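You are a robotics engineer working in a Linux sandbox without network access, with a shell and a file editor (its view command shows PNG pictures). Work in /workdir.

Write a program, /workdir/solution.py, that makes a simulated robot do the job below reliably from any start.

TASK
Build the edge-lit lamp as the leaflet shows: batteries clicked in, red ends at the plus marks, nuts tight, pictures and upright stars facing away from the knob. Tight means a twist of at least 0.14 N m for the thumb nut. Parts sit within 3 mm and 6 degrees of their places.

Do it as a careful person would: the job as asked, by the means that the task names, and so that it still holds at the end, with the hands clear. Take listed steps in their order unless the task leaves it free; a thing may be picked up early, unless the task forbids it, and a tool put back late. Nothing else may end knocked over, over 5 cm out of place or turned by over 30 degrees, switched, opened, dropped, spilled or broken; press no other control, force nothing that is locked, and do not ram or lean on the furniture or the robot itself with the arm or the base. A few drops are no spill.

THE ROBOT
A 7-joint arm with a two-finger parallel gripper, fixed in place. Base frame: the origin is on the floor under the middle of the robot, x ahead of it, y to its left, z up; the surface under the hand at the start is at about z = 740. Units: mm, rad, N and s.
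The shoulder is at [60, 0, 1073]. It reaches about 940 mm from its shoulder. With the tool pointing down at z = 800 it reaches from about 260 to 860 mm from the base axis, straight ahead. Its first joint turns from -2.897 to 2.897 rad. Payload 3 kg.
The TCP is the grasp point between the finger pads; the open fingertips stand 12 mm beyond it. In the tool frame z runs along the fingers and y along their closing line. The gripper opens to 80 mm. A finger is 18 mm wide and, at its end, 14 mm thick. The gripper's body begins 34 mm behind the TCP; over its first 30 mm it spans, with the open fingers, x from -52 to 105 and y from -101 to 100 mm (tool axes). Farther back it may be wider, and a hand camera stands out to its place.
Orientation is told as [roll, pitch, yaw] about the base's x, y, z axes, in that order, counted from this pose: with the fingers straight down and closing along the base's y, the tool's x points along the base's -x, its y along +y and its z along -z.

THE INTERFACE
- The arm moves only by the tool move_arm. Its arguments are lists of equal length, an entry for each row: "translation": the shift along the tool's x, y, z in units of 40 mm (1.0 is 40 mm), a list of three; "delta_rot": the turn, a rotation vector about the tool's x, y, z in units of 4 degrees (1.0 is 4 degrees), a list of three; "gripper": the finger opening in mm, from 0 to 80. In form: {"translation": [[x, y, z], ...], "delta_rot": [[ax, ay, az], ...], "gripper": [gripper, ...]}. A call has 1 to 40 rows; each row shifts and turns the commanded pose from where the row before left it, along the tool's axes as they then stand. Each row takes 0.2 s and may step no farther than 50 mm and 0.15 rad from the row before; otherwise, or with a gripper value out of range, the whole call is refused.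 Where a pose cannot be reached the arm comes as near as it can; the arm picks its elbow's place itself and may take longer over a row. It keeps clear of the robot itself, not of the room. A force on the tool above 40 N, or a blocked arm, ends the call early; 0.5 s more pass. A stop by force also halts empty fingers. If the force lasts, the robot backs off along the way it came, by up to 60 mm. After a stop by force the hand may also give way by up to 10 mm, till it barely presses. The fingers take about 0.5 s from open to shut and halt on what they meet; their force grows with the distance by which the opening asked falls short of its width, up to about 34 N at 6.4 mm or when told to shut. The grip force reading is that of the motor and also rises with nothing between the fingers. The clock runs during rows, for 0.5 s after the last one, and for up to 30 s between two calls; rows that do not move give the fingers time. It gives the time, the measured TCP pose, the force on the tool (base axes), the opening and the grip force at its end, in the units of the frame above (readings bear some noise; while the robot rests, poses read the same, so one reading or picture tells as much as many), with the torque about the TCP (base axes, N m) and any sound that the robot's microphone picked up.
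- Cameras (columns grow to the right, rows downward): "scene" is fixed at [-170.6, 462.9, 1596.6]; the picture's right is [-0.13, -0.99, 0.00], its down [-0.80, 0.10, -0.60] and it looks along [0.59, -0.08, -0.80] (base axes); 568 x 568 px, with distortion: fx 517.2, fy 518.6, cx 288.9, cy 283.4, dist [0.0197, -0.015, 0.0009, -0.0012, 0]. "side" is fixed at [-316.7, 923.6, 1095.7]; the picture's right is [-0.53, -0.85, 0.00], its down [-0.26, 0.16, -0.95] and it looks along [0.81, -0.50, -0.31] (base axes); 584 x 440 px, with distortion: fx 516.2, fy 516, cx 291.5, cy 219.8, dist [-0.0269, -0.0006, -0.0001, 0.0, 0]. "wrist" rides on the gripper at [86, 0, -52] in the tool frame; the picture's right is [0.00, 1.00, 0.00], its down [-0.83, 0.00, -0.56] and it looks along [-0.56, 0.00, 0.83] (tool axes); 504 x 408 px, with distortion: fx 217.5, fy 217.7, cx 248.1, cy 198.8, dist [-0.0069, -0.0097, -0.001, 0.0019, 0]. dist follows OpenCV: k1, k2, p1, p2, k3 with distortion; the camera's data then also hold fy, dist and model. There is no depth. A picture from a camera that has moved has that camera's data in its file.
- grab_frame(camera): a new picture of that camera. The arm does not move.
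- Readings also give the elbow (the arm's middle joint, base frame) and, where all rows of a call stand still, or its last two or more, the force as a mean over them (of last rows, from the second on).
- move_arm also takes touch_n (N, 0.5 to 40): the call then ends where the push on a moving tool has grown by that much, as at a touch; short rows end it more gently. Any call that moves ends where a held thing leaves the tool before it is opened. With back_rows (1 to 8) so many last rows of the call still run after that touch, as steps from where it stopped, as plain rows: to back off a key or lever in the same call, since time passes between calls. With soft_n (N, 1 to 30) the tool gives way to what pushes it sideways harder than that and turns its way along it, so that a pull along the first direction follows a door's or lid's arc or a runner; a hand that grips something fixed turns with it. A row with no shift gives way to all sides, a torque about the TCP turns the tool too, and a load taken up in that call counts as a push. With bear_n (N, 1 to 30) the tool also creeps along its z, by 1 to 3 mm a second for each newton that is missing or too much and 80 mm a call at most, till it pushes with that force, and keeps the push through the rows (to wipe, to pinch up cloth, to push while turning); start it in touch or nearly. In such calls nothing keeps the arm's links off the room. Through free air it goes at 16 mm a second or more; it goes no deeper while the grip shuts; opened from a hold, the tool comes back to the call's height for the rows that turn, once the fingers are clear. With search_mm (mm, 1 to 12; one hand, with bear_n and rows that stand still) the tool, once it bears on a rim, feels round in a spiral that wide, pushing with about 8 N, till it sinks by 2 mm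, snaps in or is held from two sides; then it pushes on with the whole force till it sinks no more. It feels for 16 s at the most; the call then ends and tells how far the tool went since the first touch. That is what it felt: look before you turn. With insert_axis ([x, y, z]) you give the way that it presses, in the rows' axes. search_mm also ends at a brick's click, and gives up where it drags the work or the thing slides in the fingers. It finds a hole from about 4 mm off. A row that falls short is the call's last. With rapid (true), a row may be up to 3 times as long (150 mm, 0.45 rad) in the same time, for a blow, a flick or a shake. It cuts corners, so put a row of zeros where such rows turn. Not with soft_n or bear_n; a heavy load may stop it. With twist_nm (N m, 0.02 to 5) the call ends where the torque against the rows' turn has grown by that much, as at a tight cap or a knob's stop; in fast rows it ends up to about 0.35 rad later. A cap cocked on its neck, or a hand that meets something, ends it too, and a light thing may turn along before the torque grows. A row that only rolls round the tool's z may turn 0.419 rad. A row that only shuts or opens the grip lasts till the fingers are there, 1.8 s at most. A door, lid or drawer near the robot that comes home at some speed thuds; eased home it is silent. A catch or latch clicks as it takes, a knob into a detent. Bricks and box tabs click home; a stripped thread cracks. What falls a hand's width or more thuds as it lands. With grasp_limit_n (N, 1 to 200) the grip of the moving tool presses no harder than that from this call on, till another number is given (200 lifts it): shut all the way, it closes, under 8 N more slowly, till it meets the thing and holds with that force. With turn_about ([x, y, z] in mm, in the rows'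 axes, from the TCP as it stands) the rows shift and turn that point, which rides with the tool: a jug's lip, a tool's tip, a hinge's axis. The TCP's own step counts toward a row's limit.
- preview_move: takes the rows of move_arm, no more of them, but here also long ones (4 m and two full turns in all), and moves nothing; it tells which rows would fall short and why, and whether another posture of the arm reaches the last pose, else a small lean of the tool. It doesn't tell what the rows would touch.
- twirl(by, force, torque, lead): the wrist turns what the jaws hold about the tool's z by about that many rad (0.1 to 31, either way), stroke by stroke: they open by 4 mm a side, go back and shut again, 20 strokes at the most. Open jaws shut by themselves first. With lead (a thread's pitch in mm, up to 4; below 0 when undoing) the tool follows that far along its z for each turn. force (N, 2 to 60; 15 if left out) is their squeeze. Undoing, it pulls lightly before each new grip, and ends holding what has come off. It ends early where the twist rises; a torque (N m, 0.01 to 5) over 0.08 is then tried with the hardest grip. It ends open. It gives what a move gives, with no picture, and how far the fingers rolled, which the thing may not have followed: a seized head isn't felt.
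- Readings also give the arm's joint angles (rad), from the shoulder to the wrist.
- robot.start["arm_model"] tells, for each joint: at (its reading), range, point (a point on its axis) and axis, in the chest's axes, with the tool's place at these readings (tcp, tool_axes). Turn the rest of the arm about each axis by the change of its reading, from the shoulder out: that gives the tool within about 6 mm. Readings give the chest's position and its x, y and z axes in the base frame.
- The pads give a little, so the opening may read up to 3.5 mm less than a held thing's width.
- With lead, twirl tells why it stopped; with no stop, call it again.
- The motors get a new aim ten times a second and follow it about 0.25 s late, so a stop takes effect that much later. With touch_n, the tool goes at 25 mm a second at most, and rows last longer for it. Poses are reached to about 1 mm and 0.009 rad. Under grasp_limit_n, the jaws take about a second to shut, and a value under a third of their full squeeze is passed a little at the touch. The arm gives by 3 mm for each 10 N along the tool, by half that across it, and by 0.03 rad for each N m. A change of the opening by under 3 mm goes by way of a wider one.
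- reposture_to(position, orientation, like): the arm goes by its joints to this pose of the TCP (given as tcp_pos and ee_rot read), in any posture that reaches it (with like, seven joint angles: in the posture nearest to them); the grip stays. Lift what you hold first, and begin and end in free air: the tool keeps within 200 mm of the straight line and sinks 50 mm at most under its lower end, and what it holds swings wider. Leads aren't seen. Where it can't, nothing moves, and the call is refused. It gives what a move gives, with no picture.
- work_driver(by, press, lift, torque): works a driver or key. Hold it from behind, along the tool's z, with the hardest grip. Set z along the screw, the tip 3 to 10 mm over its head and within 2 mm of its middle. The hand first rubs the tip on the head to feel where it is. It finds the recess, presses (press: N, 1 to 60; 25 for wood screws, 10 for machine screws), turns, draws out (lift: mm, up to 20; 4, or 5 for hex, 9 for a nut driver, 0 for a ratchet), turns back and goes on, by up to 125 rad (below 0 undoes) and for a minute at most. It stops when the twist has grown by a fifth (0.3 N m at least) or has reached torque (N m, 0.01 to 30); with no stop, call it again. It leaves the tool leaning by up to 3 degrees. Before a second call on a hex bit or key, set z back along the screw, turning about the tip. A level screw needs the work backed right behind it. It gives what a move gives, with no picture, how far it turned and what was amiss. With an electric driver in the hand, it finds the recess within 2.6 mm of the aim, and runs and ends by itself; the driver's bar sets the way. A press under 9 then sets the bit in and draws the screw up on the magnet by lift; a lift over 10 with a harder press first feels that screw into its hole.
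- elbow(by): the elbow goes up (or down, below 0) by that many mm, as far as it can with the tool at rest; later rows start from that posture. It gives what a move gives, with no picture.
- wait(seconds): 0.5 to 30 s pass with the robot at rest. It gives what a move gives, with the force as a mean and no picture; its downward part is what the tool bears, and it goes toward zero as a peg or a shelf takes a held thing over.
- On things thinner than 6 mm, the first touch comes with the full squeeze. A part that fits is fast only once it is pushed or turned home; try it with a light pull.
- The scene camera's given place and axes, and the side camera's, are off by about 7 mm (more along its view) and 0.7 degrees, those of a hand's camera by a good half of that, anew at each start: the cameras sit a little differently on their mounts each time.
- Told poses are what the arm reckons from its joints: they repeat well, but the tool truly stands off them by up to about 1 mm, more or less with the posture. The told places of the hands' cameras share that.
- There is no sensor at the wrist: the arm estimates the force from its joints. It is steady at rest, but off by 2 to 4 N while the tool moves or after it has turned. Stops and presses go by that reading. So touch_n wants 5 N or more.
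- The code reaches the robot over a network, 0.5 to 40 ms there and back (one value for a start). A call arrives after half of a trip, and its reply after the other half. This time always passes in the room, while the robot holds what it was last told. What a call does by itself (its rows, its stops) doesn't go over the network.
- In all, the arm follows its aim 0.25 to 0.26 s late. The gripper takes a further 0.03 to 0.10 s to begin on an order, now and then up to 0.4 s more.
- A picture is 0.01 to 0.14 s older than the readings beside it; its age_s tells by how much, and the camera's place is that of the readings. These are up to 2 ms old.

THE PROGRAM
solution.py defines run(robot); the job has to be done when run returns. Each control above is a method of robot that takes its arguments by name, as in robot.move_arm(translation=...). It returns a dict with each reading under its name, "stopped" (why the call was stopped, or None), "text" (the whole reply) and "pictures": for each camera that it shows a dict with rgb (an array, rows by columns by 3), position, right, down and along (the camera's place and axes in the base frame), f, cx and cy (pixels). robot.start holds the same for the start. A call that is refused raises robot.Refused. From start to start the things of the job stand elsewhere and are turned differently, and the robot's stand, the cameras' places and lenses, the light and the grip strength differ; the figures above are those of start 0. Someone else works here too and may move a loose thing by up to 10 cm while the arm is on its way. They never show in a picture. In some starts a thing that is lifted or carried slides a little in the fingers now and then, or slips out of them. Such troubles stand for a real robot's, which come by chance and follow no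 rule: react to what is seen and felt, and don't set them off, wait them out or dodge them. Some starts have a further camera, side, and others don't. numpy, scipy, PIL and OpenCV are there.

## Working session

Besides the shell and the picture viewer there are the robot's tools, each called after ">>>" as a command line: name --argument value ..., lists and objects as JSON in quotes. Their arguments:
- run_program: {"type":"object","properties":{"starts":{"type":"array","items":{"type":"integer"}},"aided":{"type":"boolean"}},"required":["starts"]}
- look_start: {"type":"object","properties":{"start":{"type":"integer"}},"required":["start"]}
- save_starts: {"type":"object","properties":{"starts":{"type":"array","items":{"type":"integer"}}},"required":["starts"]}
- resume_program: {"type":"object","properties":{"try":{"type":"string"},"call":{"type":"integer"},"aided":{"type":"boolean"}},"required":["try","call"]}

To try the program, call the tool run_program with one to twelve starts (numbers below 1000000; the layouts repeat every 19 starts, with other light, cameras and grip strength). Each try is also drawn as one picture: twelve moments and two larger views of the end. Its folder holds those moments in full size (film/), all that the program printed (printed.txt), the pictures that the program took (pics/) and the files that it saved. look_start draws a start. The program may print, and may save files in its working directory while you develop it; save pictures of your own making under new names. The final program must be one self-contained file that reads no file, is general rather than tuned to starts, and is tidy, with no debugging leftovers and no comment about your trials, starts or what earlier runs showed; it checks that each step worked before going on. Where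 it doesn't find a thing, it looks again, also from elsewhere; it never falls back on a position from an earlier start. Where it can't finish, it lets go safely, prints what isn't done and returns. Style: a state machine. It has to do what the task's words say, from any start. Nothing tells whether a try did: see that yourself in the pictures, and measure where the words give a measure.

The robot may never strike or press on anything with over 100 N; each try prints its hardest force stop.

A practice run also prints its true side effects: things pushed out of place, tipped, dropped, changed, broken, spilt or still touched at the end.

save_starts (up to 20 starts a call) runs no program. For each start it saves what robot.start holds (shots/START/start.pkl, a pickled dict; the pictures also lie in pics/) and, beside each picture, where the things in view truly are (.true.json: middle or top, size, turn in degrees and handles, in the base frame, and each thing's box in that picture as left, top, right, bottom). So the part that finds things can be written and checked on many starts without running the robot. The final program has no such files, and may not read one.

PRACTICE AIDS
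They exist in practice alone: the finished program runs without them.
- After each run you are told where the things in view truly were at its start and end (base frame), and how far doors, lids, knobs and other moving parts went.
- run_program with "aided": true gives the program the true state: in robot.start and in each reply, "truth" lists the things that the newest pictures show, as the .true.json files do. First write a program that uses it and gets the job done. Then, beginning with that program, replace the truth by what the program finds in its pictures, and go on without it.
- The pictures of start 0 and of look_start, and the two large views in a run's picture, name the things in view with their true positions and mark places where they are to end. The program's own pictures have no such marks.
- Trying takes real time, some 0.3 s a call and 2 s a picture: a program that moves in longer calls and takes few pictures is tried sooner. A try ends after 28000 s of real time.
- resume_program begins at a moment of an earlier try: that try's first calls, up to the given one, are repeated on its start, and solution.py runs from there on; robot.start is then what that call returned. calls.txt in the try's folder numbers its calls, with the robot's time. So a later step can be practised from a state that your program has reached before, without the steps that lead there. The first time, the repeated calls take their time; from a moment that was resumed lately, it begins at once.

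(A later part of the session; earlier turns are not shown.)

```bash
cd /workdir; cat src/a_geometry.py src/b_solids.py src/c_parts.py src/d_view.py
```

```text
"""Builds the edge-lit lamp in the leaflet's order, guided by the wrist camera and by touch.

Lengths are in mm and angles in rad. Poses are 4 x 4 matrices. In the lamp's own frame x runs
to the right as seen from the front, y towards the batteries, and z up from the base plate.
"""
import copy
import math
from functools import lru_cache
from itertools import product

import cv2
import numpy as np

cv2.setNumThreads(1)

# ---------------------------------------------------------------------------- geometry

UP = np.array([0.0, 0.0, 1.0])
FINGERS_DOWN = np.diag([-1.0, 1.0, -1.0, 1.0])
inv = np.linalg.inv
norm = np.linalg.norm


def shift(x=0.0, y=0.0, z=0.0):
    pose = np.eye(4)
    pose[:3, 3] = x, y, z
    return pose


def turn(x=0.0, y=0.0, z=0.0):
    """The turn by a rotation vector."""
    pose = np.eye(4)
    pose[:3, :3] = cv2.Rodrigues(np.array([x, y, z], float))[0]
    return pose


def flat(x, y, z, yaw):
    """A level pose."""
    return shift(x, y, z) @ turn(z=yaw)


def nudge(six):
    return shift(*six[:3]) @ turn(*six[3:])


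def offset(a, b):
    """The shift and rotation vector that lead from pose a to pose b, in a's axes."""
    step = inv(a) @ b
    return np.r_[step[:3, 3], cv2.Rodrigues(step[:3, :3])[0].ravel()]


def apply(pose, points):
    return np.asarray(points, float) @ pose[:3, :3].T + pose[:3, 3]


def lattice(xs, ys, zs):
    return np.array(list(product(*map(np.atleast_1d, (xs, ys, zs)))), float).reshape(-1, 3)


def yaw_of(pose):
    return math.atan2(-pose[0, 1], pose[1, 1])


def wrap(angle):
    return (angle + math.pi) % (2 * math.pi) - math.pi


def unit(vector):
    return vector / np.maximum(norm(vector, axis=-1, keepdims=True), 1e-9)


def raised(pose, height):
    return shift(z=height) @ pose


def hand_at(point, yaw, lean=0.0):
    """A tool pose with the camera looking towards yaw; a positive lean points the fingers that way too."""
    return flat(*point, yaw) @ turn(y=-lean) @ FINGERS_DOWN


def least_squares(misfit, sigma, start=None, rounds=4, spread=0.3):
    """Robust Gauss-Newton fit of parameters that are expected within sigma of zero."""
    x = np.zeros(len(sigma)) if start is None else start.copy()
    steps = np.minimum(sigma, 1e-3)
    for _ in range(rounds):
        error = misfit(x)
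        slope = np.stack([(misfit(x + step * axis) - error) / step
                          for step, axis in zip(steps, np.eye(len(x)))], 1)
        scale = max(spread, 1.5 * np.median(np.abs(error)))
        weight = 0.25 / (scale ** 2 + error ** 2) * scale ** 2 / (scale ** 2 + 0.1 * error ** 2)
        normal = slope.T @ (slope * weight[:, None]) + np.diag(sigma ** -2.0)
        x -= np.linalg.solve(normal, slope.T @ (weight * error) + x / sigma ** 2)
    return x, np.sqrt(np.diag(inv(normal)))


# ---------------------------------------------------------------------------- solid models

FAR = 40.0
# Colours relative to the table's, as red, green, blue.
TONES = {
    "pale": (1.0, 1.0, 1.0), "print": (0.45, 0.3, 0.22), "black": (0.15, 0.15, 0.15),
    "green": (0.15, 0.6, 0.33), "pink": (0.8, 0.3, 0.52), "blue": (0.17, 0.35, 0.72),
    "red": (0.8, 0.2, 0.17), "navy": (0.17, 0.2, 0.3), "wood": (0.55, 0.36, 0.23),
    "birch": (1.0, 0.97, 0.82), "brass": (0.65, 0.46, 0.08), "slot": (0.15, 0.1, 0.07),
    "grey": (0.3, 0.32, 0.35), "steel": (0.7, 0.7, 0.72), "unknown": (math.nan,) * 3,
}


class Solid:
    """A convex prism: an outline in x and y, drawn along z and then placed."""

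    def __init__(self, outline, low, high, tone, place=np.eye(4), spacing=2.5):
        outline = cv2.convexHull(np.array(outline, np.float32))[:, 0].astype(float)
        count = len(outline)
        sides = unit(np.roll(outline, -1, 0) - outline) @ [[0, -1, 0], [1, 0, 0]]
        bottom, top = (np.c_[outline, np.full(count, z)] for z in (low, high))
        self.shade, self.tone = tone, np.array(TONES[tone])
        self.corners = apply(place, np.vstack([bottom, top]))
        self.normals = np.vstack([sides, -UP, UP]) @ place[:3, :3].T
        self.levels = (self.corners @ self.normals.T).max(0)
        points, tangents, faces = [], [], []
        for i in range(count):
            j = (i + 1) % count
            for a, b, pair in ((i, j, (i, count)), (count + i, count + j, (i, count + 1)), (j, count + j, (i, j))):
                line = self.corners[b] - self.corners[a]
                n = max(1, round(norm(line) / spacing)) if norm(line) > 0.5 else 0
                points += [self.corners[a] + line * (k + 0.5) / n for k in range(n)]
                tangents += [unit(line)] * n
                faces += [self.normals[list(pair)]] * n
        self.points, self.tangents, self.faces = np.array(points), np.array(tangents), np.array(faces)
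        cap = apply(place, lattice(*(np.arange(a + 8, b - 6, 8) for a, b in zip(outline.min(0), outline.max(0))), high))
        self.cap = cap[self.distances(cap) < 0.01]

    def depths(self, eye, rays):
        """How far along each ray the solid is met; infinite for a miss."""
        towards = rays @ self.normals.T
        with np.errstate(divide="ignore", invalid="ignore"):
            reach = (self.levels - self.normals @ eye) / towards
        enter = np.where(towards < 0, reach, 0.0).max(1)
        leave = np.where(towards >= 0, reach, np.inf).min(1)
        return np.where(enter < leave, enter, np.inf)

    def placed(self, pose):
        twin = copy.copy(self)
        twin.corners, twin.points, twin.cap = (apply(pose, p) for p in (self.corners, self.points, self.cap))
        twin.normals, twin.tangents, twin.faces = (v @ pose[:3, :3].T for v in (self.normals, self.tangents, self.faces))
        twin.levels = self.levels + twin.normals @ pose[:3, 3]
        return twin

    def distances(self, points):
        """A lower bound of each point's distance from the solid."""
        return (points @ self.normals.T - self.levels).max(1)


ALONG_X = np.array([[0, 0, 1, 0], [1, 0, 0, 0], [0, 1, 0, 0], [0, 0, 0, 1.0]])
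ALONG_Y = np.array([[1, 0, 0, 0], [0, 0, -1, 0], [0, 1, 0, 0], [0, 0, 0, 1.0]])


def box(xs, ys, zs, tone, spacing=2.5):
    return Solid(list(product(xs, ys)), min(zs), max(zs), tone, spacing=spacing)


def disc(x, y, radius, zs, tone, place=np.eye(4), sides=24):
    angles = np.arange(sides) * 2 * math.pi / sides
    return Solid(np.c_[x + radius * np.cos(angles), y + radius * np.sin(angles)], *zs, tone, place)


def span(middle, half):
    return middle - half, middle + half


class Body:
    """A rigid thing made of solids, at a pose; the pose is None while it is not known."""

    def __init__(self, name, solids, pose=None):
        self.name, self.solids, self.pose = name, solids, pose
        self.corners = np.vstack([solid.corners for solid in solids])
        points = np.vstack([self.corners] + [part for solid in solids for part in (solid.points, solid.cap)])
        self.points = points[np.unique(np.floor(points / 3), axis=0, return_index=True)[1]]

    def distance(self, points):
        """How near the points come to the body."""
        local = apply(inv(self.pose), points)
        local = local[((local > self.corners.min(0) - FAR) & (local < self.corners.max(0) + FAR)).all(1)]
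        return min(solid.distances(local).min(initial=FAR) for solid in self.solids)

    def at(self, pose):
        twin = copy.copy(self)
        twin.pose = pose
        return twin


# ---------------------------------------------------------------------------- the kit

PLATE_HEIGHT = 11.0
POST_HEIGHT = 33.8
DECK_THICKNESS = 5.0
DECK_TOP = POST_HEIGHT + DECK_THICKNESS
STUD_TOP = 47.0
GROOVE_FLOOR = 11.5
ROWS = {"blue": 16.0, "pink": -12.0, "green": -40.0}
CLIPS = (-57.0, 0.0, 57.0)
CLIP_ROW, CLIP_HEIGHT = 48.0, 10.0
STUDS = [(-103.0, 78.0), (103.0, 78.0), (103.0, -78.0), (-103.0, -78.0)]
KNOB = (0.0, 52.0)
PANE_TOPS = {
    "blue": [(-58, 138), (-40, 152), (0, 152), (35, 140), (58, 118)],
    "pink": [(-58, 62), (24, 118), (58, 85.3)],
    "green": [(-58, 80), (-25, 80), (20, 70.5), (58, 55)],
}
PANELS = {"left panel": (141, "print"), "right panel": (141, "print"),
          "long panel": (191, "print"), "star panel": (191, "birch")}
BATTEN_HEIGHT = 20.0
RACK_FLOOR = 6.0
RACK_SLOTS = {"left panel": -132.0, "right panel": -88.0, "long panel": -44.0, "star panel": 0.0,
              "green pane": 44.0, "pink pane": 88.0, "blue pane": 132.0}
FINGERTIP = 12.0


def base_solids():
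    solids = [box((-110, 110), (-85, 85), (-PLATE_HEIGHT, 0), "pale", 6)]
    for (x, y) in STUDS:
        for xs, ys in (((95.9, 110), (70.9, 85)), ((90, 95.9), (79.5, 85)), ((90, 95.9), (70.9, 74.5)),
                       ((90, 99.5), (65, 70.9)), ((104.5, 110), (65, 70.9))):
            solids.append(box(np.copysign(xs, x), np.copysign(ys, y), (0, POST_HEIGHT), "black"))
        solids.append(disc(x, y, 2.5, (POST_HEIGHT, STUD_TOP), "unknown", sides=8))
    for side, (tone, y) in product((-1, 1), ROWS.items()):
        solids.append(disc(side * 74, y, 6.1, (0, 0.1), tone))
        solids.append(box((side * 60.6, side * 63.6), span(y, 10.6), (0, 5.8), "black"))
        solids += [box((side * 42, side * 60.6), span(y + wall, 1.5), (0, 5.8), "black") for wall in (-9.1, 9.1)]
    for x, end in product(CLIPS, (-18, 18)):
        solids += [box(span(x + end, 3), span(CLIP_ROW + jaw, 1.5), (0, 11.2), "black") for jaw in (-8.9, 8.9)]
        solids.append(box(span(x + end, 3), span(CLIP_ROW, 7.4), (0, 3), "unknown"))
    solids += [box(span(x, 2), span(CLIP_ROW, 6), (0, 15), "unknown") for x in (-85.5, -28.5, 28.5, 85.5)]
    return solids


def bar_solids(tone):
    walls = [Solid([(side * 2.4, GROOVE_FLOOR), (side * 7, GROOVE_FLOOR), (side * 7, 18), (side * 5.2, 17.9)],
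                   -60, 60, tone, ALONG_X) for side in (-1, 1)]
    strip = box((-58, 58), (-2.3, 2.3), (GROOVE_FLOOR, GROOVE_FLOOR + 0.3), "pale")
    return [box((-60, 60), (-7, 7), (0, GROOVE_FLOOR), tone, 1.5), *walls, strip]


def battery_solids():
    return [disc(0, 0, 7, (-24, 12.2), "navy", ALONG_X), disc(0, 0, 7, (12.2, 24), "red", ALONG_X)]


def panel_solids(length, tone):
    return [box(span(0, length / 2), (-2, 2), (0, 33), tone, 1.3)]


def deck_solids():
    solids = [box((-114, 114), (-89, 89), (0, DECK_THICKNESS), "wood"),
              disc(*KNOB, 14, (DECK_THICKNESS, 26.3), "black")]
    face = (DECK_THICKNESS, DECK_THICKNESS + 0.05)
    solids += [box((-58.9, 58.9), span(y, 2.6), face, "slot") for y in ROWS.values()]
    return solids + [disc(x, y, 3.2, face, "unknown", sides=8) for x, y in STUDS]


def nut_solids():
    return [disc(0, 0, 10.6, (0, 11.5), "brass"), disc(0, 0, 8.7, (11.5, 14), "brass")]


def pane_solids(tone):
    return [Solid([(-58, 0), (58, 0), *PANE_TOPS[tone]], -2, 2, tone, ALONG_Y, 1.3)]


def rack_solids():
    return [box((-45, 45), (-150, 22), (-RACK_FLOOR, 12), "grey"), box((-45, 45), (22, 150), (-RACK_FLOOR, 28), "grey")]


def racked_solids(name):
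    if name.endswith("pane"):
        return pane_solids(name.split()[0])
    return panel_solids(*PANELS[name])


def mat_solids():
    return [box((-32, 32), (-43, 43), (0, 5), "grey")]


@lru_cache(maxsize=None)
def fingers(gap):
    """The two fingers at an opening, in the tool's axes."""
    outlines = (((0, FINGERTIP), (13, FINGERTIP), (14.5, -5), (0, -5)),
                ((8, -5), (14.5, -5), (25, -20), (26, -36), (9, -36)))
    return Body("fingers", [Solid([(side * (gap / 2 + y), z) for y, z in outline], -9.5, 9.5, "unknown", ALONG_X)
                            for outline in outlines for side in (-1, 1)])


PALM = Body("palm", [
    Solid([(-19, -35), (19, -35), (31, -70), (31, -105), (-31, -105), (-31, -70)], -102, 102, "unknown", ALONG_Y, 4),
    Solid([(96, -44), (114, -62), (92, -88), (30, -95), (30, -82), (74, -60)], -16, 16, "unknown", ALONG_Y, 4),
    box((-53, -25), (-22, 22), (-86, -47), "unknown", 4),
    disc(0, 0, 48, (-260, -105), "unknown", sides=12),
    box((-48, 80), (-48, 88), (-145, -105), "unknown", 8),
])


# ---------------------------------------------------------------------------- pictures

# The wrist camera's nominal pose on the tool: columns are the picture's right, down and along.
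MOUNT = shift(86.3, 0.0, -52.0) @ turn(y=-0.5972) @ turn(z=math.pi / 2)
CONTRAST = 1.3 * np.eye(3) - 1.0 / 3.0
# Middle hue and half its range in degrees, range of saturation, range of value.
SHADES = {
    "green": (143, 22, (0.3, 2), (0.2, 9)), "pink": (333, 17, (0.24, 2), (0.3, 9)),
    "blue": (218, 17, (0.4, 2), (0.35, 9)), "red": (0, 14, (0.38, 2), (0.42, 9)),
    "green dot": (146, 35, (0.11, 2), (0.4, 9)), "pink dot": (333, 25, (0.14, 2), (0.45, 9)),
    "blue dot": (218, 25, (0.16, 2), (0.5, 9)), "navy": (226, 35, (0.12, 0.62), (-1, 0.66)),
    "brass": (44, 13, (0.45, 2), (0.4, 9)), "wood": (22, 12, (0.3, 0.72), (0.33, 0.95)),
    "print": (22, 22, (0.2, 2), (-1, 0.85)), "black": (0, 360, (-1, 2), (-1, 0.42)),
    "grey": (0, 360, (-1, 0.27), (0.17, 0.62)), "pale": (0, 360, (-1, 0.17), (0.48, 9)),
    "table": (0, 360, (-1, 0.13), (0.64, 9)),
}


class View:
    """One picture with its camera, white-balanced on the table."""

    def __init__(self, picture, tool=None, gap=80.0, mount=MOUNT):
        self.focal = np.array([picture["f"], picture["fy"]], float)
        self.centre = np.array([picture["cx"], picture["cy"]], float)
        self.dist = np.array(picture["dist"], float)
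        self.pose = np.eye(4)
        self.pose[:3] = np.array([picture[key] for key in ("right", "down", "along", "position")], float).T
        left, _, right = np.linalg.svd(self.pose[:3, :3])
        self.pose[:3, :3] = left @ right
        self.tool, self.hand = None, []
        rgb = np.asarray(picture["rgb"], np.float32)
        self.last_row = len(rgb) - 1
        if tool is not None:
            self.tool = self.pose @ inv(MOUNT)
            self.tool[:3, 3] = tool
            self.pose = self.tool @ mount
            self.hand = [fingers(round(gap)).at(self.tool)]
            self.last_row = int(self.centre[1] + 0.70 * self.focal[1])
        self.rgb = rgb / self._white(rgb[:self.last_row:4, ::4].reshape(-1, 3))
        self._likeness = {}

    @staticmethod
    def _white(pixels):
        pixels = pixels[np.ptp(pixels, axis=1) < 0.3 * pixels.max(1)]
        level = pixels.sum(1)
        low, high = np.percentile(level, [60, 90])
        return np.median(pixels[(level >= low) & (level <= high)], axis=0).astype(np.float32)

    def pixels(self, local):
        """Where points given in the camera's axes show."""
        x, y = np.moveaxis(np.clip(local[..., :2] / np.maximum(local[..., 2:], 1e-3), -1.8, 1.8), -1, 0)
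        k1, k2, p1, p2, k3 = self.dist
        r = x * x + y * y
        gain = 1 + r * (k1 + r * (k2 + r * k3))
        bent = np.stack([x * gain + 2 * p1 * x * y + p2 * (r + 2 * x * x),
                         y * gain + 2 * p2 * x * y + p1 * (r + 2 * y * y)], -1)
        return bent * self.focal + self.centre

    def project(self, points):
        return self.pixels(apply(inv(self.pose), points))

    def rays(self, pixels):
        ideal = (pixels - self.centre) / self.focal
        for _ in range(3):
            ideal = ideal + (pixels - self.pixels(np.c_[ideal, np.ones(len(ideal))])) / self.focal
        return unit(np.c_[ideal, np.ones(len(ideal))]) @ self.pose[:3, :3].T

    def ground(self, pixels, height):
        """Where the pixels' rays meet a level plane."""
        rays = self.rays(np.asarray(pixels, float).reshape(-1, 2))
        return self.pose[:3, 3] + rays * ((height - self.pose[2, 3]) / np.minimum(rays[:, 2:], -1e-3))

    def shows(self, pixels, margin=3):
        size = np.array([self.rgb.shape[1] - 1, self.last_row])
        return ((pixels >= margin) & (pixels <= size - margin)).all(-1)

    def colours(self, pixels):
        grid = pixels.reshape(len(pixels), -1, 2).astype(np.float32)
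        taken = cv2.remap(self.rgb, grid, None, cv2.INTER_CUBIC, borderMode=cv2.BORDER_REPLICATE)
        return taken.reshape(*pixels.shape[:-1], 3)

    def likeness(self, shade):
        """How much each pixel looks like a shade, from 0 to 1."""
        if shade not in self._likeness:
            hue, saturation, value = cv2.split(cv2.cvtColor(cv2.GaussianBlur(self.rgb, (0, 0), 0.6), cv2.COLOR_RGB2HSV))
            middle, half, saturations, values = SHADES[shade]
            inside = [(half - np.abs((hue - middle + 180) % 360 - 180)) / 8,
                      (saturation - saturations[0]) / 0.1, (saturations[1] - saturation) / 0.1,
                      (value - values[0]) / 0.1, (values[1] - value) / 0.1]
            self._likeness[shade] = np.clip(np.min(inside, axis=0) + 0.5, 0, 1)
        return self._likeness[shade]

    def probe(self, shade, points):
        """The likeness at points of the room; a shade may begin with "not "."""
        pixels = self.project(points)
        shown = self.shows(pixels, 0)
        columns, rows = np.moveaxis(np.rint(pixels * shown[..., None]).astype(int), -1, 0)
        found = self.likeness(shade.removeprefix("not "))[rows, columns]
        return np.where(shown, 1 - found if shade.startswith("not ") else found, 0.0)

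    def tones(self, pixels, bodies):
        """The colour that the models predict at each pixel, and the solid that gives it."""
        rays = self.rays(pixels)
        nearest = np.full(len(pixels), np.inf)
        tones = np.ones((len(pixels), 3))
        owners = np.zeros(len(pixels), np.int64)
        for body in bodies:
            to_camera = inv(self.pose) @ body.pose
            eye, local = inv(to_camera)[:3, 3], rays @ body.pose[:3, :3]
            for solid in body.solids:
                corners = apply(to_camera, solid.corners)
                if corners[:, 2].min() > 5:
                    outline = self.pixels(corners)
                    near = np.flatnonzero(((pixels > outline.min(0) - 3) & (pixels < outline.max(0) + 3)).all(1))
                else:
                    near = np.arange(len(pixels) if corners[:, 2].max() > 0 else 0)
                if len(near):
                    depth = solid.depths(eye, local[near])
                    first = depth < nearest[near]
                    hit = near[first]
                    nearest[hit], tones[hit], owners[hit] = depth[first], solid.tone, id(solid)
        return tones, owners


class Edges:
    """The outline of a body as one view should show it, matched with the edges that it does show."""

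    def __init__(self, view, body, others, reach, most=900):
        self.view = view
        self.points, self.normals, self.found = np.zeros((0, 3)), np.zeros((0, 2)), np.zeros((0, 2))
        self.expected = 0
        points, tangents, outward, owners = self._outline(view, body)
        where = view.project(apply(body.pose, points))
        along = view.project(apply(body.pose, points + 0.2 * tangents)) - where
        normals = unit(along) @ [[0, 1.0], [-1.0, 0]]
        normals *= np.sign(((view.project(apply(body.pose, points + 0.2 * outward)) - where) * normals).sum(1))[:, None]
        keep = np.flatnonzero(view.shows(where) & (norm(along, axis=1) > 0.02))
        keep = keep[::len(keep) // (3 * most) + 1]
        if not len(keep):
            return
        points, where, normals, owners = points[keep], where[keep], normals[keep], owners[keep]
        probes = where + np.array([-0.1, -1.5, 0.3, 2.5])[:, None, None] * normals
        tones, met = view.tones(probes.reshape(-1, 2), [body, *others, *view.hand])
        tones = tones.reshape(4, -1, 3)
        contrast = (tones[0] - tones[2]) @ CONTRAST
        keep = ((met[:len(points)] == owners) & (norm(contrast, axis=1) > 0.1)
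                & (norm(tones[1] - tones[0], axis=1) < 0.1) & (norm(tones[3] - tones[2], axis=1) < 0.3))
        self.expected = int(keep.sum())
        if self.expected:
            self._search(points[keep], where[keep], normals[keep], contrast[keep], reach)

    @staticmethod
    def _outline(view, body):
        eye = apply(inv(body.pose), view.pose[:3, 3])
        parts = []
        for solid in body.solids:
            facing = np.einsum("nkj,nj->nk", solid.faces, eye - solid.points) > 0
            rim = (facing[:, 0] != facing[:, 1]) & np.isfinite(solid.tone[0])
            parts.append((solid.points[rim], solid.tangents[rim], solid.faces[rim].sum(1),
                          np.full(rim.sum(), id(solid))))
        return [np.concatenate(column) for column in zip(*parts)]

    def _search(self, points, where, normals, contrast, reach):
        steps = np.arange(-reach - 2, reach + 2.1, 0.5)
        across = normals @ [[0, 1.0], [-1.0, 0]]
        line = where[:, None] + steps[:, None] * normals[:, None]
        colours = sum(self.view.colours(line + side * across[:, None]) for side in (-0.8, 0.0, 0.8)) / 3
        weights = contrast @ CONTRAST / (contrast ** 2).sum(1)[:, None]
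        fall, light_fall = (self._fall(np.einsum("nsc,nc->ns", values, weights))
                            for values in (colours, np.maximum(colours, 0) ** 2.2))
        steps = steps[2:-2]
        inner = fall[:, 2:-2]
        peak = (inner >= fall[:, 1:-3]) & (inner > fall[:, 3:-1]) & (inner > 0.2)
        score = peak * np.minimum(inner, 0.9) * (1 - 0.45 * (steps[2:-2] / reach) ** 2)
        best, rows = score.argmax(1) + 2, np.arange(len(points))
        # Lenses blur the light itself, so the edge is placed on linear values.
        best += np.argmax([light_fall[rows, best + k] for k in (-1, 0, 1)], 0) - 1
        before, top, after = (light_fall[rows, best + k] for k in (-1, 0, 1))
        slide = steps[best] + np.clip(0.25 * (after - before) / np.maximum(2 * top - before - after, 1e-6), -0.4, 0.4)
        good = score.max(1) > 0
        self.points, self.normals = points[good], normals[good]
        self.found = (where + slide[:, None] * normals)[good]

    @staticmethod
    def _fall(profile):
        return profile[:, :-4] + profile[:, 1:-3] - profile[:, 3:-1] - profile[:, 4:]

    def misfit(self, to_camera):
        """Signed pixel distances of the model's edge points from the edges found."""
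        return ((self.view.pixels(apply(to_camera, self.points)) - self.found) * self.normals).sum(1)
```

```bash
cd /workdir; cat src/e_arm.py src/f_finder.py src/g_kinds.py
```

```text
# ---------------------------------------------------------------------------- the arm

ROW_TIME = 0.2
LANDING = 3.0
FULL_STRETCH = 713.0


class Setback(Exception):
    """A step did not work and has to be tried anew."""


class Chain:
    """The arm's seven joints."""

    def __init__(self, start):
        model, chest = start["arm_model"], np.array(start["chest position"])
        self.rest, self.limits = np.array(model["at"]), np.array(model["range"])
        self.points, self.axes = np.array(model["point"]) + chest, unit(np.array(model["axis"]))
        self.tool = shift(*(model["tcp"] + chest))
        self.tool[:3, :3] = np.array(model["tool_axes"]).T
        self.shoulder = self.points[1]
        wrist = apply(inv(self.tool), self.points[5])
        self.wrist_back, self.wrist_aside = -wrist[2], norm(wrist[:2])

    def forward(self, joints):
        """The tool's pose, and a point on each joint's axis with that axis."""
        pose, points, axes = np.eye(4), [], []
        for point, axis, angle in zip(self.points, self.axes, joints - self.rest):
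            points.append(apply(pose, point))
            axes.append(pose[:3, :3] @ axis)
            step = turn(*axis * angle)
            step[:3, 3] = point - step[:3, :3] @ point
            pose = pose @ step
        return pose @ self.tool, np.array(points), np.array(axes)

    def stretch(self, pose):
        """The least distance of the wrist from the shoulder with the tool at this pose."""
        shoulder = apply(inv(pose), self.shoulder)
        return math.hypot(shoulder[2] + self.wrist_back, norm(shoulder[:2]) - self.wrist_aside)

    def bearing(self, point):
        return math.atan2(point[1] - self.shoulder[1], point[0] - self.shoulder[0])

    def distance(self, points):
        return norm(np.asarray(points)[..., :2] - self.shoulder[:2], axis=-1)

    def around(self, bearing, distance, height):
        return np.array([*(self.shoulder[:2] + distance * np.array([math.cos(bearing), math.sin(bearing)])), height])

    def solve(self, pose):
        """Joint angles for a pose with the elbow up, or None."""
        bearing, (low, high) = self.bearing(pose[:3, 3]), self.limits.T
        middle = (low[6] + high[6]) / 2
        joints = np.array([bearing, 0.6, 0, 1.6, 0, 0.9, middle + wrap(bearing - yaw_of(pose) - middle)])
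        for count in range(60):
            now, points, axes = self.forward(joints)
            error = np.r_[(pose - now)[:3, 3] / 300, cv2.Rodrigues(pose[:3, :3] @ now[:3, :3].T)[0].ravel()]
            if count > 12 and norm(error) < 1e-3:
                return joints if (joints > low + 0.1).all() and (joints < high - 0.1).all() else None
            slope = np.vstack([np.cross(axes, now[:3, 3] - points).T / 300, axes.T])
            inverse = slope.T @ inv(slope @ slope.T + 1e-4 * np.eye(6))
            upright = -0.4 * joints * (np.arange(7) == 2) * (count < 12)
            step = inverse @ (error - slope @ upright) + upright
            joints = joints + step * min(1.0, 0.4 / max(np.abs(step).max(), 1e-9))
        return None


class Arm:
    """Moves in terms of poses, and the latest readings."""

    def __init__(self, robot):
        self.robot, self.chain = robot, Chain(robot.start)
        self.opening = robot.start["finger_gap"]
        self._read(robot.start)

    def _read(self, reply):
        roll, pitch, yaw = reply["ee_rot"]
        self.pose = shift(*reply["tcp_pos"]) @ turn(z=yaw) @ turn(y=pitch) @ turn(x=roll) @ FINGERS_DOWN
        self.gap, self.joints = reply["finger_gap"], np.array(reply["joint angles"])
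        self.force, self.torque = np.array(reply["contact_force"]), np.array(reply["wrist_torque"])
        self.stopped, self.text = reply["stopped"], reply["text"]
        return not self.stopped

    def _rows(self, poses, **options):
        steps = [offset(a, b) for a, b in zip([self.pose, *poses], poses)]
        for first in range(0, len(steps), 40):
            rows = np.array(steps[first:first + 40])
            reply = self.robot.move_arm(translation=(rows[:, :3] / 40).tolist(),
                                        delta_rot=(np.degrees(rows[:, 3:]) / 4).tolist(),
                                        gripper=[float(np.clip(self.opening, 0, 80))] * len(rows), **options)
            if not self._read(reply):
                return False
        return True

    def move(self, *goals, speed=150.0, rest=0, **options):
        """Goes through the poses in straight lines; false if the move was stopped.

        The arm ignores very small steps, so a very short last leg is flown from a little higher.
        """
        goals, poses = list(goals), []
        if norm(offset([self.pose, *goals][-2], goals[-1])[:3]) < LANDING - 0.5:
            goals.insert(-1, raised(goals[-1], LANDING))
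        for start, goal in zip([self.pose, *goals], goals):
            way = offset(start, goal)
            count = max(1, math.ceil(norm(way[:3]) / (speed * ROW_TIME)), math.ceil(norm(way[3:]) / 0.12))
            poses += [start @ nudge(way * (i + 1) / count) for i in range(count)]
        return self._rows(poses + poses[-1:] * rest, **options)

    def swing(self, goal, joints):
        """Goes to a pose by the joints."""
        upright = goal @ FINGERS_DOWN
        angles = [math.atan2(upright[2, 1], upright[2, 2]), -math.asin(upright[2, 0]),
                  math.atan2(upright[1, 0], upright[0, 0])]
        return self._read(self.robot.reposture_to(position=goal[:3, 3].tolist(), orientation=angles,
                                                  like=joints.tolist()))

    def grip(self, opening, force=200.0):
        self.opening = opening
        self._rows([self.pose] * 2, grasp_limit_n=force)

    def twirl(self, **options):
        self._read(self.robot.twirl(**options))
        self.opening = self.gap

    def picture(self, camera):
        reply = self.robot.grab_frame(camera=camera)
        return reply["pictures"][camera]


# ---------------------------------------------------------------------------- finding and measuring

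RESTING = np.array([10, 10, 0.7, 0.004, 0.004, 0.15])


def ring(x, y, z, radius, count=8):
    angles = np.arange(count) * 2 * math.pi / count
    return np.c_[x + radius * np.cos(angles), y + radius * np.sin(angles), np.full(count, z)]


def frame(x, y, z):
    """Points along the four sides of a rectangle."""
    steps = np.array([-0.7, 0, 0.7])
    return np.vstack([lattice((-x, x), steps * y, z), lattice(steps * x, (-y, y), z)])


class Look:
    """How a thing looks from afar: groups of points with the shade that each group should show."""

    def __init__(self, marks, yaws, step=3.0):
        self.marks, self.yaws, self.step = marks, np.asarray(yaws, float), step

    def matches(self, view, height, within, most):
        """The best few level poses at a height, each with a score up to 1."""
        shade, (anchor, *_) = self.marks[0]
        rows, columns = np.nonzero(view.likeness(shade)[:view.last_row] > 0.5)
        seeds = view.ground(np.c_[columns, rows], height + anchor[2])
        seeds = np.unique(np.round(seeds[within(seeds), :2] / self.step), axis=0) * self.step
        seeds = seeds[::len(seeds) // 4000 + 1]
        yaws = np.tile(self.yaws, len(seeds))
        spots = np.repeat(seeds @ [1, 1j], len(self.yaws)) - np.exp(1j * yaws) * complex(*anchor[:2])
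        scores = np.ones(len(spots))
        for shade, points in self.marks:
            plan = spots[:, None] + np.exp(1j * yaws)[:, None] * (points[:, :2] @ [1, 1j])
            heights = np.broadcast_to(height + points[:, 2], plan.shape)
            share = view.probe(shade, np.stack([plan.real, plan.imag, heights], -1)).mean(1)
            keep = share > 0.45
            spots, yaws, scores = spots[keep], yaws[keep], (scores * share ** (1 / len(self.marks)))[keep]
        found = []
        while len(spots) and len(found) < most:
            best = scores.argmax()
            near = np.abs(spots - spots[best]) < 16
            alike = near & (scores > scores[best] - 0.02) & (np.abs(wrap(yaws - yaws[best])) < 0.6)
            spot, yaw = spots[alike].mean(), yaws[best] + wrap(yaws[alike] - yaws[best]).mean()
            found.append((scores[best], flat(spot.real, spot.imag, height, yaw)))
            spots, yaws, scores = spots[~near], yaws[~near], scores[~near]
        return found


def turns(count, whole=2 * math.pi):
    return np.arange(count) * whole / count


def bar_look(tone):
    return Look([(tone, lattice((-55, 55), (-5, 5), 16)), (tone, lattice(np.arange(-44, 45, 11), (-5, 5), 16)),
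                 ("not " + tone, lattice((-69, 69), 0, 12)), ("not " + tone, lattice((-40, 0, 40), (-20, 20), 8))],
                turns(48, math.pi))


def rack_look():
    def slot(name, xs, zs):
        return lattice(xs, RACK_SLOTS[name], zs)

    return Look([
        ("green", slot("green pane", (-50, -20, 20, 50), 50)), ("pink", slot("pink pane", (0, 24, 45), 88)),
        ("blue", slot("blue pane", (-45, -15, 15), (125, 138))),
        ("not green", slot("green pane", (-66, 66), (40, 52))), ("not blue", slot("blue pane", (-66, 66), (105, 115))),
        ("not blue", slot("blue pane", (-30, 0), 162)),
        ("print", np.vstack([slot("left panel", (-62, 0, 62), 26), slot("right panel", (-62, 0, 62), 26),
                             slot("long panel", (-88, 0, 88), 26)])),
    ], turns(90), 4.0)


BASE_LOOK = Look([(tone + " dot", lattice((-74, 74), ROWS[tone], 0)) for tone in ("pink", "green", "blue")]
                 + [("black", lattice((-96, 96), (-74, 74), (15, 30))),
                    ("pale", np.vstack([lattice((-74, 74), (-26, 2), 0), lattice((-92, 92), (-30, 10), 0)]))], turns(120))
DECK_LOOK = Look([("black", np.vstack([(*KNOB, 26), ring(*KNOB, 26, 9, 3)])), ("wood", lattice((-45, 45), 52, 5)),
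                  ("wood", frame(106, 81, 5)), ("not wood", frame(122, 97, 5)),
                  ("black", lattice((-45, 0, 45), list(ROWS.values()), 5))], turns(90))
BATTERY_LOOK = Look([("red", lattice((17, 20), 0, 2)), ("navy", lattice((-20, -12, -4, 5), 0, 2)),
                     ("not navy", np.vstack([lattice((-12, 0), (-14, 14), 0), (-33, 0, 0)])),
                     ("not red", np.vstack([lattice(18, (-14, 14), 0), (32, 0, 0), (0, 0, 2)]))], turns(36), 2.0)
NUT_LOOK = Look([("brass", np.vstack([(0, 0, 12), ring(0, 0, 12, 7)])), ("not brass", ring(0, 0, 9, 19))], [0], 2.0)
MAT_LOOK = Look([("grey", np.vstack([(0, 0, 3), frame(26, 37, 3)])), ("pale", frame(39, 50, 0))], turns(36, math.pi))


def measure(body, views, others, sigma=RESTING, reaches=(6, 3, 2), pivot=None):
    """Fits a body's pose to the edges in the views; sigma holds about the pivot, by default the body's origin.

    Gives the pose, the share of the outline that was seen where it belongs, and the fit's uncertainty.
    """
    pivot = body.pose if pivot is None else pivot
    rest, change = inv(pivot) @ body.pose, np.zeros(6)
    cameras = [inv(view.pose) @ pivot for view in views]
    for reach in reaches:
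        edges = [Edges(view, body.at(pivot @ nudge(change) @ rest), others, reach) for view in views]
        if sum(len(found.points) for found in edges) < 8:
            return body.pose, 0.0, sigma

        def misfit(six):
            return np.concatenate([found.misfit(camera @ nudge(six) @ rest) for found, camera in zip(edges, cameras)])

        change, doubt = least_squares(misfit, sigma, change)
    share = (np.abs(misfit(change)) < 0.8).sum() / sum(found.expected for found in edges)
    return pivot @ nudge(change) @ rest, share, doubt


# ---------------------------------------------------------------------------- grips and steps

HALF_TURN = turn(z=math.pi)
SIDES = (0.0, math.pi)


class Grip:
    """The tool's pose on a part as it picks, and as it then holds; only a direct grip can fit the part."""

    def __init__(self, cost, width, pick, hold=None, direct=True):
        self.cost, self.width, self.pick, self.direct = cost, width, pick, direct
        self.hold = pick if hold is None else hold


def reaching_down(x, y, tips, yaw, lean):
    """A tool pose whose lowest fingertip corner is at a height."""
    return hand_at((x, y, tips + FINGERTIP * math.cos(lean) + 9.5 * abs(math.sin(lean))), yaw, lean)


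def bar_grips():
    return [Grip(abs(x) / 60 + 2 * abs(lean), 14, reaching_down(x, 0, 8 - 4 * abs(lean), yaw, lean))
            for x, yaw, lean in product((0, -15, 15, -30, 30, -45, 45), SIDES, (0, 0.2, -0.2, -0.4, -0.6))]


def battery_grips():
    grips = []
    for x, yaw, lean, roll in product((0, -8, 8), SIDES, (0, 0.2, -0.2, -0.4, -0.6), (0, 0.15, -0.15, 0.3, -0.3)):
        hold = reaching_down(x, 0, -5 + 7 * abs(roll), yaw, lean)
        grips.append(Grip(abs(x) / 10 + 2 * abs(lean) + 3 * abs(roll), 14, turn(x=roll) @ hold, hold))
    return grips + [Grip(1 + abs(lean), 48, reaching_down(0, 0, -5, yaw + math.pi / 2, lean), direct=False)
                    for yaw, lean in product(SIDES, (0, -0.2, -0.4, -0.55, -0.68))]


def panel_grips(length):
    grips = []
    for x, yaw, lean in product(np.linspace(-1, 1, 9) * (length / 2 - 20), SIDES, (0, 0.15, 0.3, 0.45, -0.2, -0.4)):
        pose = reaching_down(x, 0, 21 - 6 * abs(lean), yaw, lean)
        end = apply(inv(pose), lattice(math.copysign(length / 2, pose[0, 0]), 0, (0, 33)))
        seen = apply(inv(MOUNT), end)
        hidden = (np.abs(seen[:, 1]) > 0.8 * seen[:, 2]).any()
        grips.append(Grip(abs(x) / 80 + abs(lean) + 2 * hidden, 4, pose))
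    return grips


def pane_grips(tone):
    corners = np.array(PANE_TOPS[tone], float)
    spots = np.vstack([corners, (corners[1:] + corners[:-1]) / 2])
    spots += 7 * unit((0, corners[:, 1].mean() - 40) - spots)
    return [Grip(abs(x) / 60 + abs(lean), 4, hand_at((x, 0, z), yaw, lean))
            for (x, z), yaw, lean in product(spots, SIDES, (0, 0.3, 0.55, 0.75, -0.3, -0.55, -0.75, -0.95, -1.15))]


def deck_grips():
    return [Grip(2 * abs(lean) + 1 - math.cos(yaw + math.pi / 2), 28, reaching_down(*KNOB, DECK_THICKNESS + 2, yaw, lean))
            for yaw, lean in product(turns(24), (0, -0.2, -0.35, -0.5, -0.65))]


def nut_grips():
    return [Grip(3 * abs(lean), 21, reaching_down(0, 0, 3, yaw, lean), direct=lean == 0)
            for yaw, lean in product(turns(12), (0, -0.25, -0.45, -0.65))]


class Kind(Body):
    """A kind of part. It lies with its origin at rest above the table, and goes in by depth."""

    def __init__(self, name, solids, grips, depth, flips, look=None, rest=0.0, count=1):
        super().__init__(name, solids)
        self.grips, self.depth, self.flips = sorted(grips, key=lambda grip: grip.cost), depth, flips
        self.look, self.rest, self.count = look, rest, count


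def make_kinds():
    one_way, either_way = [np.eye(4)], [np.eye(4), HALF_TURN]
    kinds = [
        Kind("battery", battery_solids(), battery_grips(), 12, one_way, BATTERY_LOOK, 7.0, len(CLIPS)),
        Kind("deck", deck_solids(), deck_grips(), STUD_TOP - POST_HEIGHT, one_way, DECK_LOOK, BATTEN_HEIGHT),
        Kind("nut", nut_solids(), nut_grips(), STUD_TOP - DECK_TOP, [turn(z=a) for a in turns(8)], NUT_LOOK,
             count=len(STUDS)),
    ]
    for tone in ROWS:
        kinds.append(Kind(f"{tone} bar", bar_solids(tone), bar_grips(), 5.8, either_way, bar_look(tone)))
        kinds.append(Kind(f"{tone} pane", pane_solids(tone), pane_grips(tone), DECK_TOP - GROOVE_FLOOR, one_way))
    for name, (length, tone) in PANELS.items():
        kinds.append(Kind(name, panel_solids(length, tone), panel_grips(length), POST_HEIGHT,
                          one_way if name == "star panel" else either_way))
    return {kind.name: kind for kind in kinds}


# The leaflet's steps: a kind of part and its pose in the lamp. The middle bar goes first to leave the fingers room.
STEPS = (
    [(f"{tone} bar", shift(y=ROWS[tone])) for tone in ("pink", "blue", "green")]
    + [("battery", shift(x, CLIP_ROW, CLIP_HEIGHT)) for x in CLIPS]
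    + [("long panel", shift(y=77)), ("left panel", flat(-102, 0, 0, math.pi / 2)),
       ("right panel", flat(102, 0, 0, math.pi / 2)), ("star panel", shift(y=-77)), ("deck", shift(z=POST_HEIGHT))]
    + [("nut", shift(x, y, DECK_TOP)) for x, y in STUDS]
    + [(f"{tone} pane", shift(0, ROWS[tone], GROOVE_FLOOR)) for tone in ("blue", "pink", "green")]
)
```

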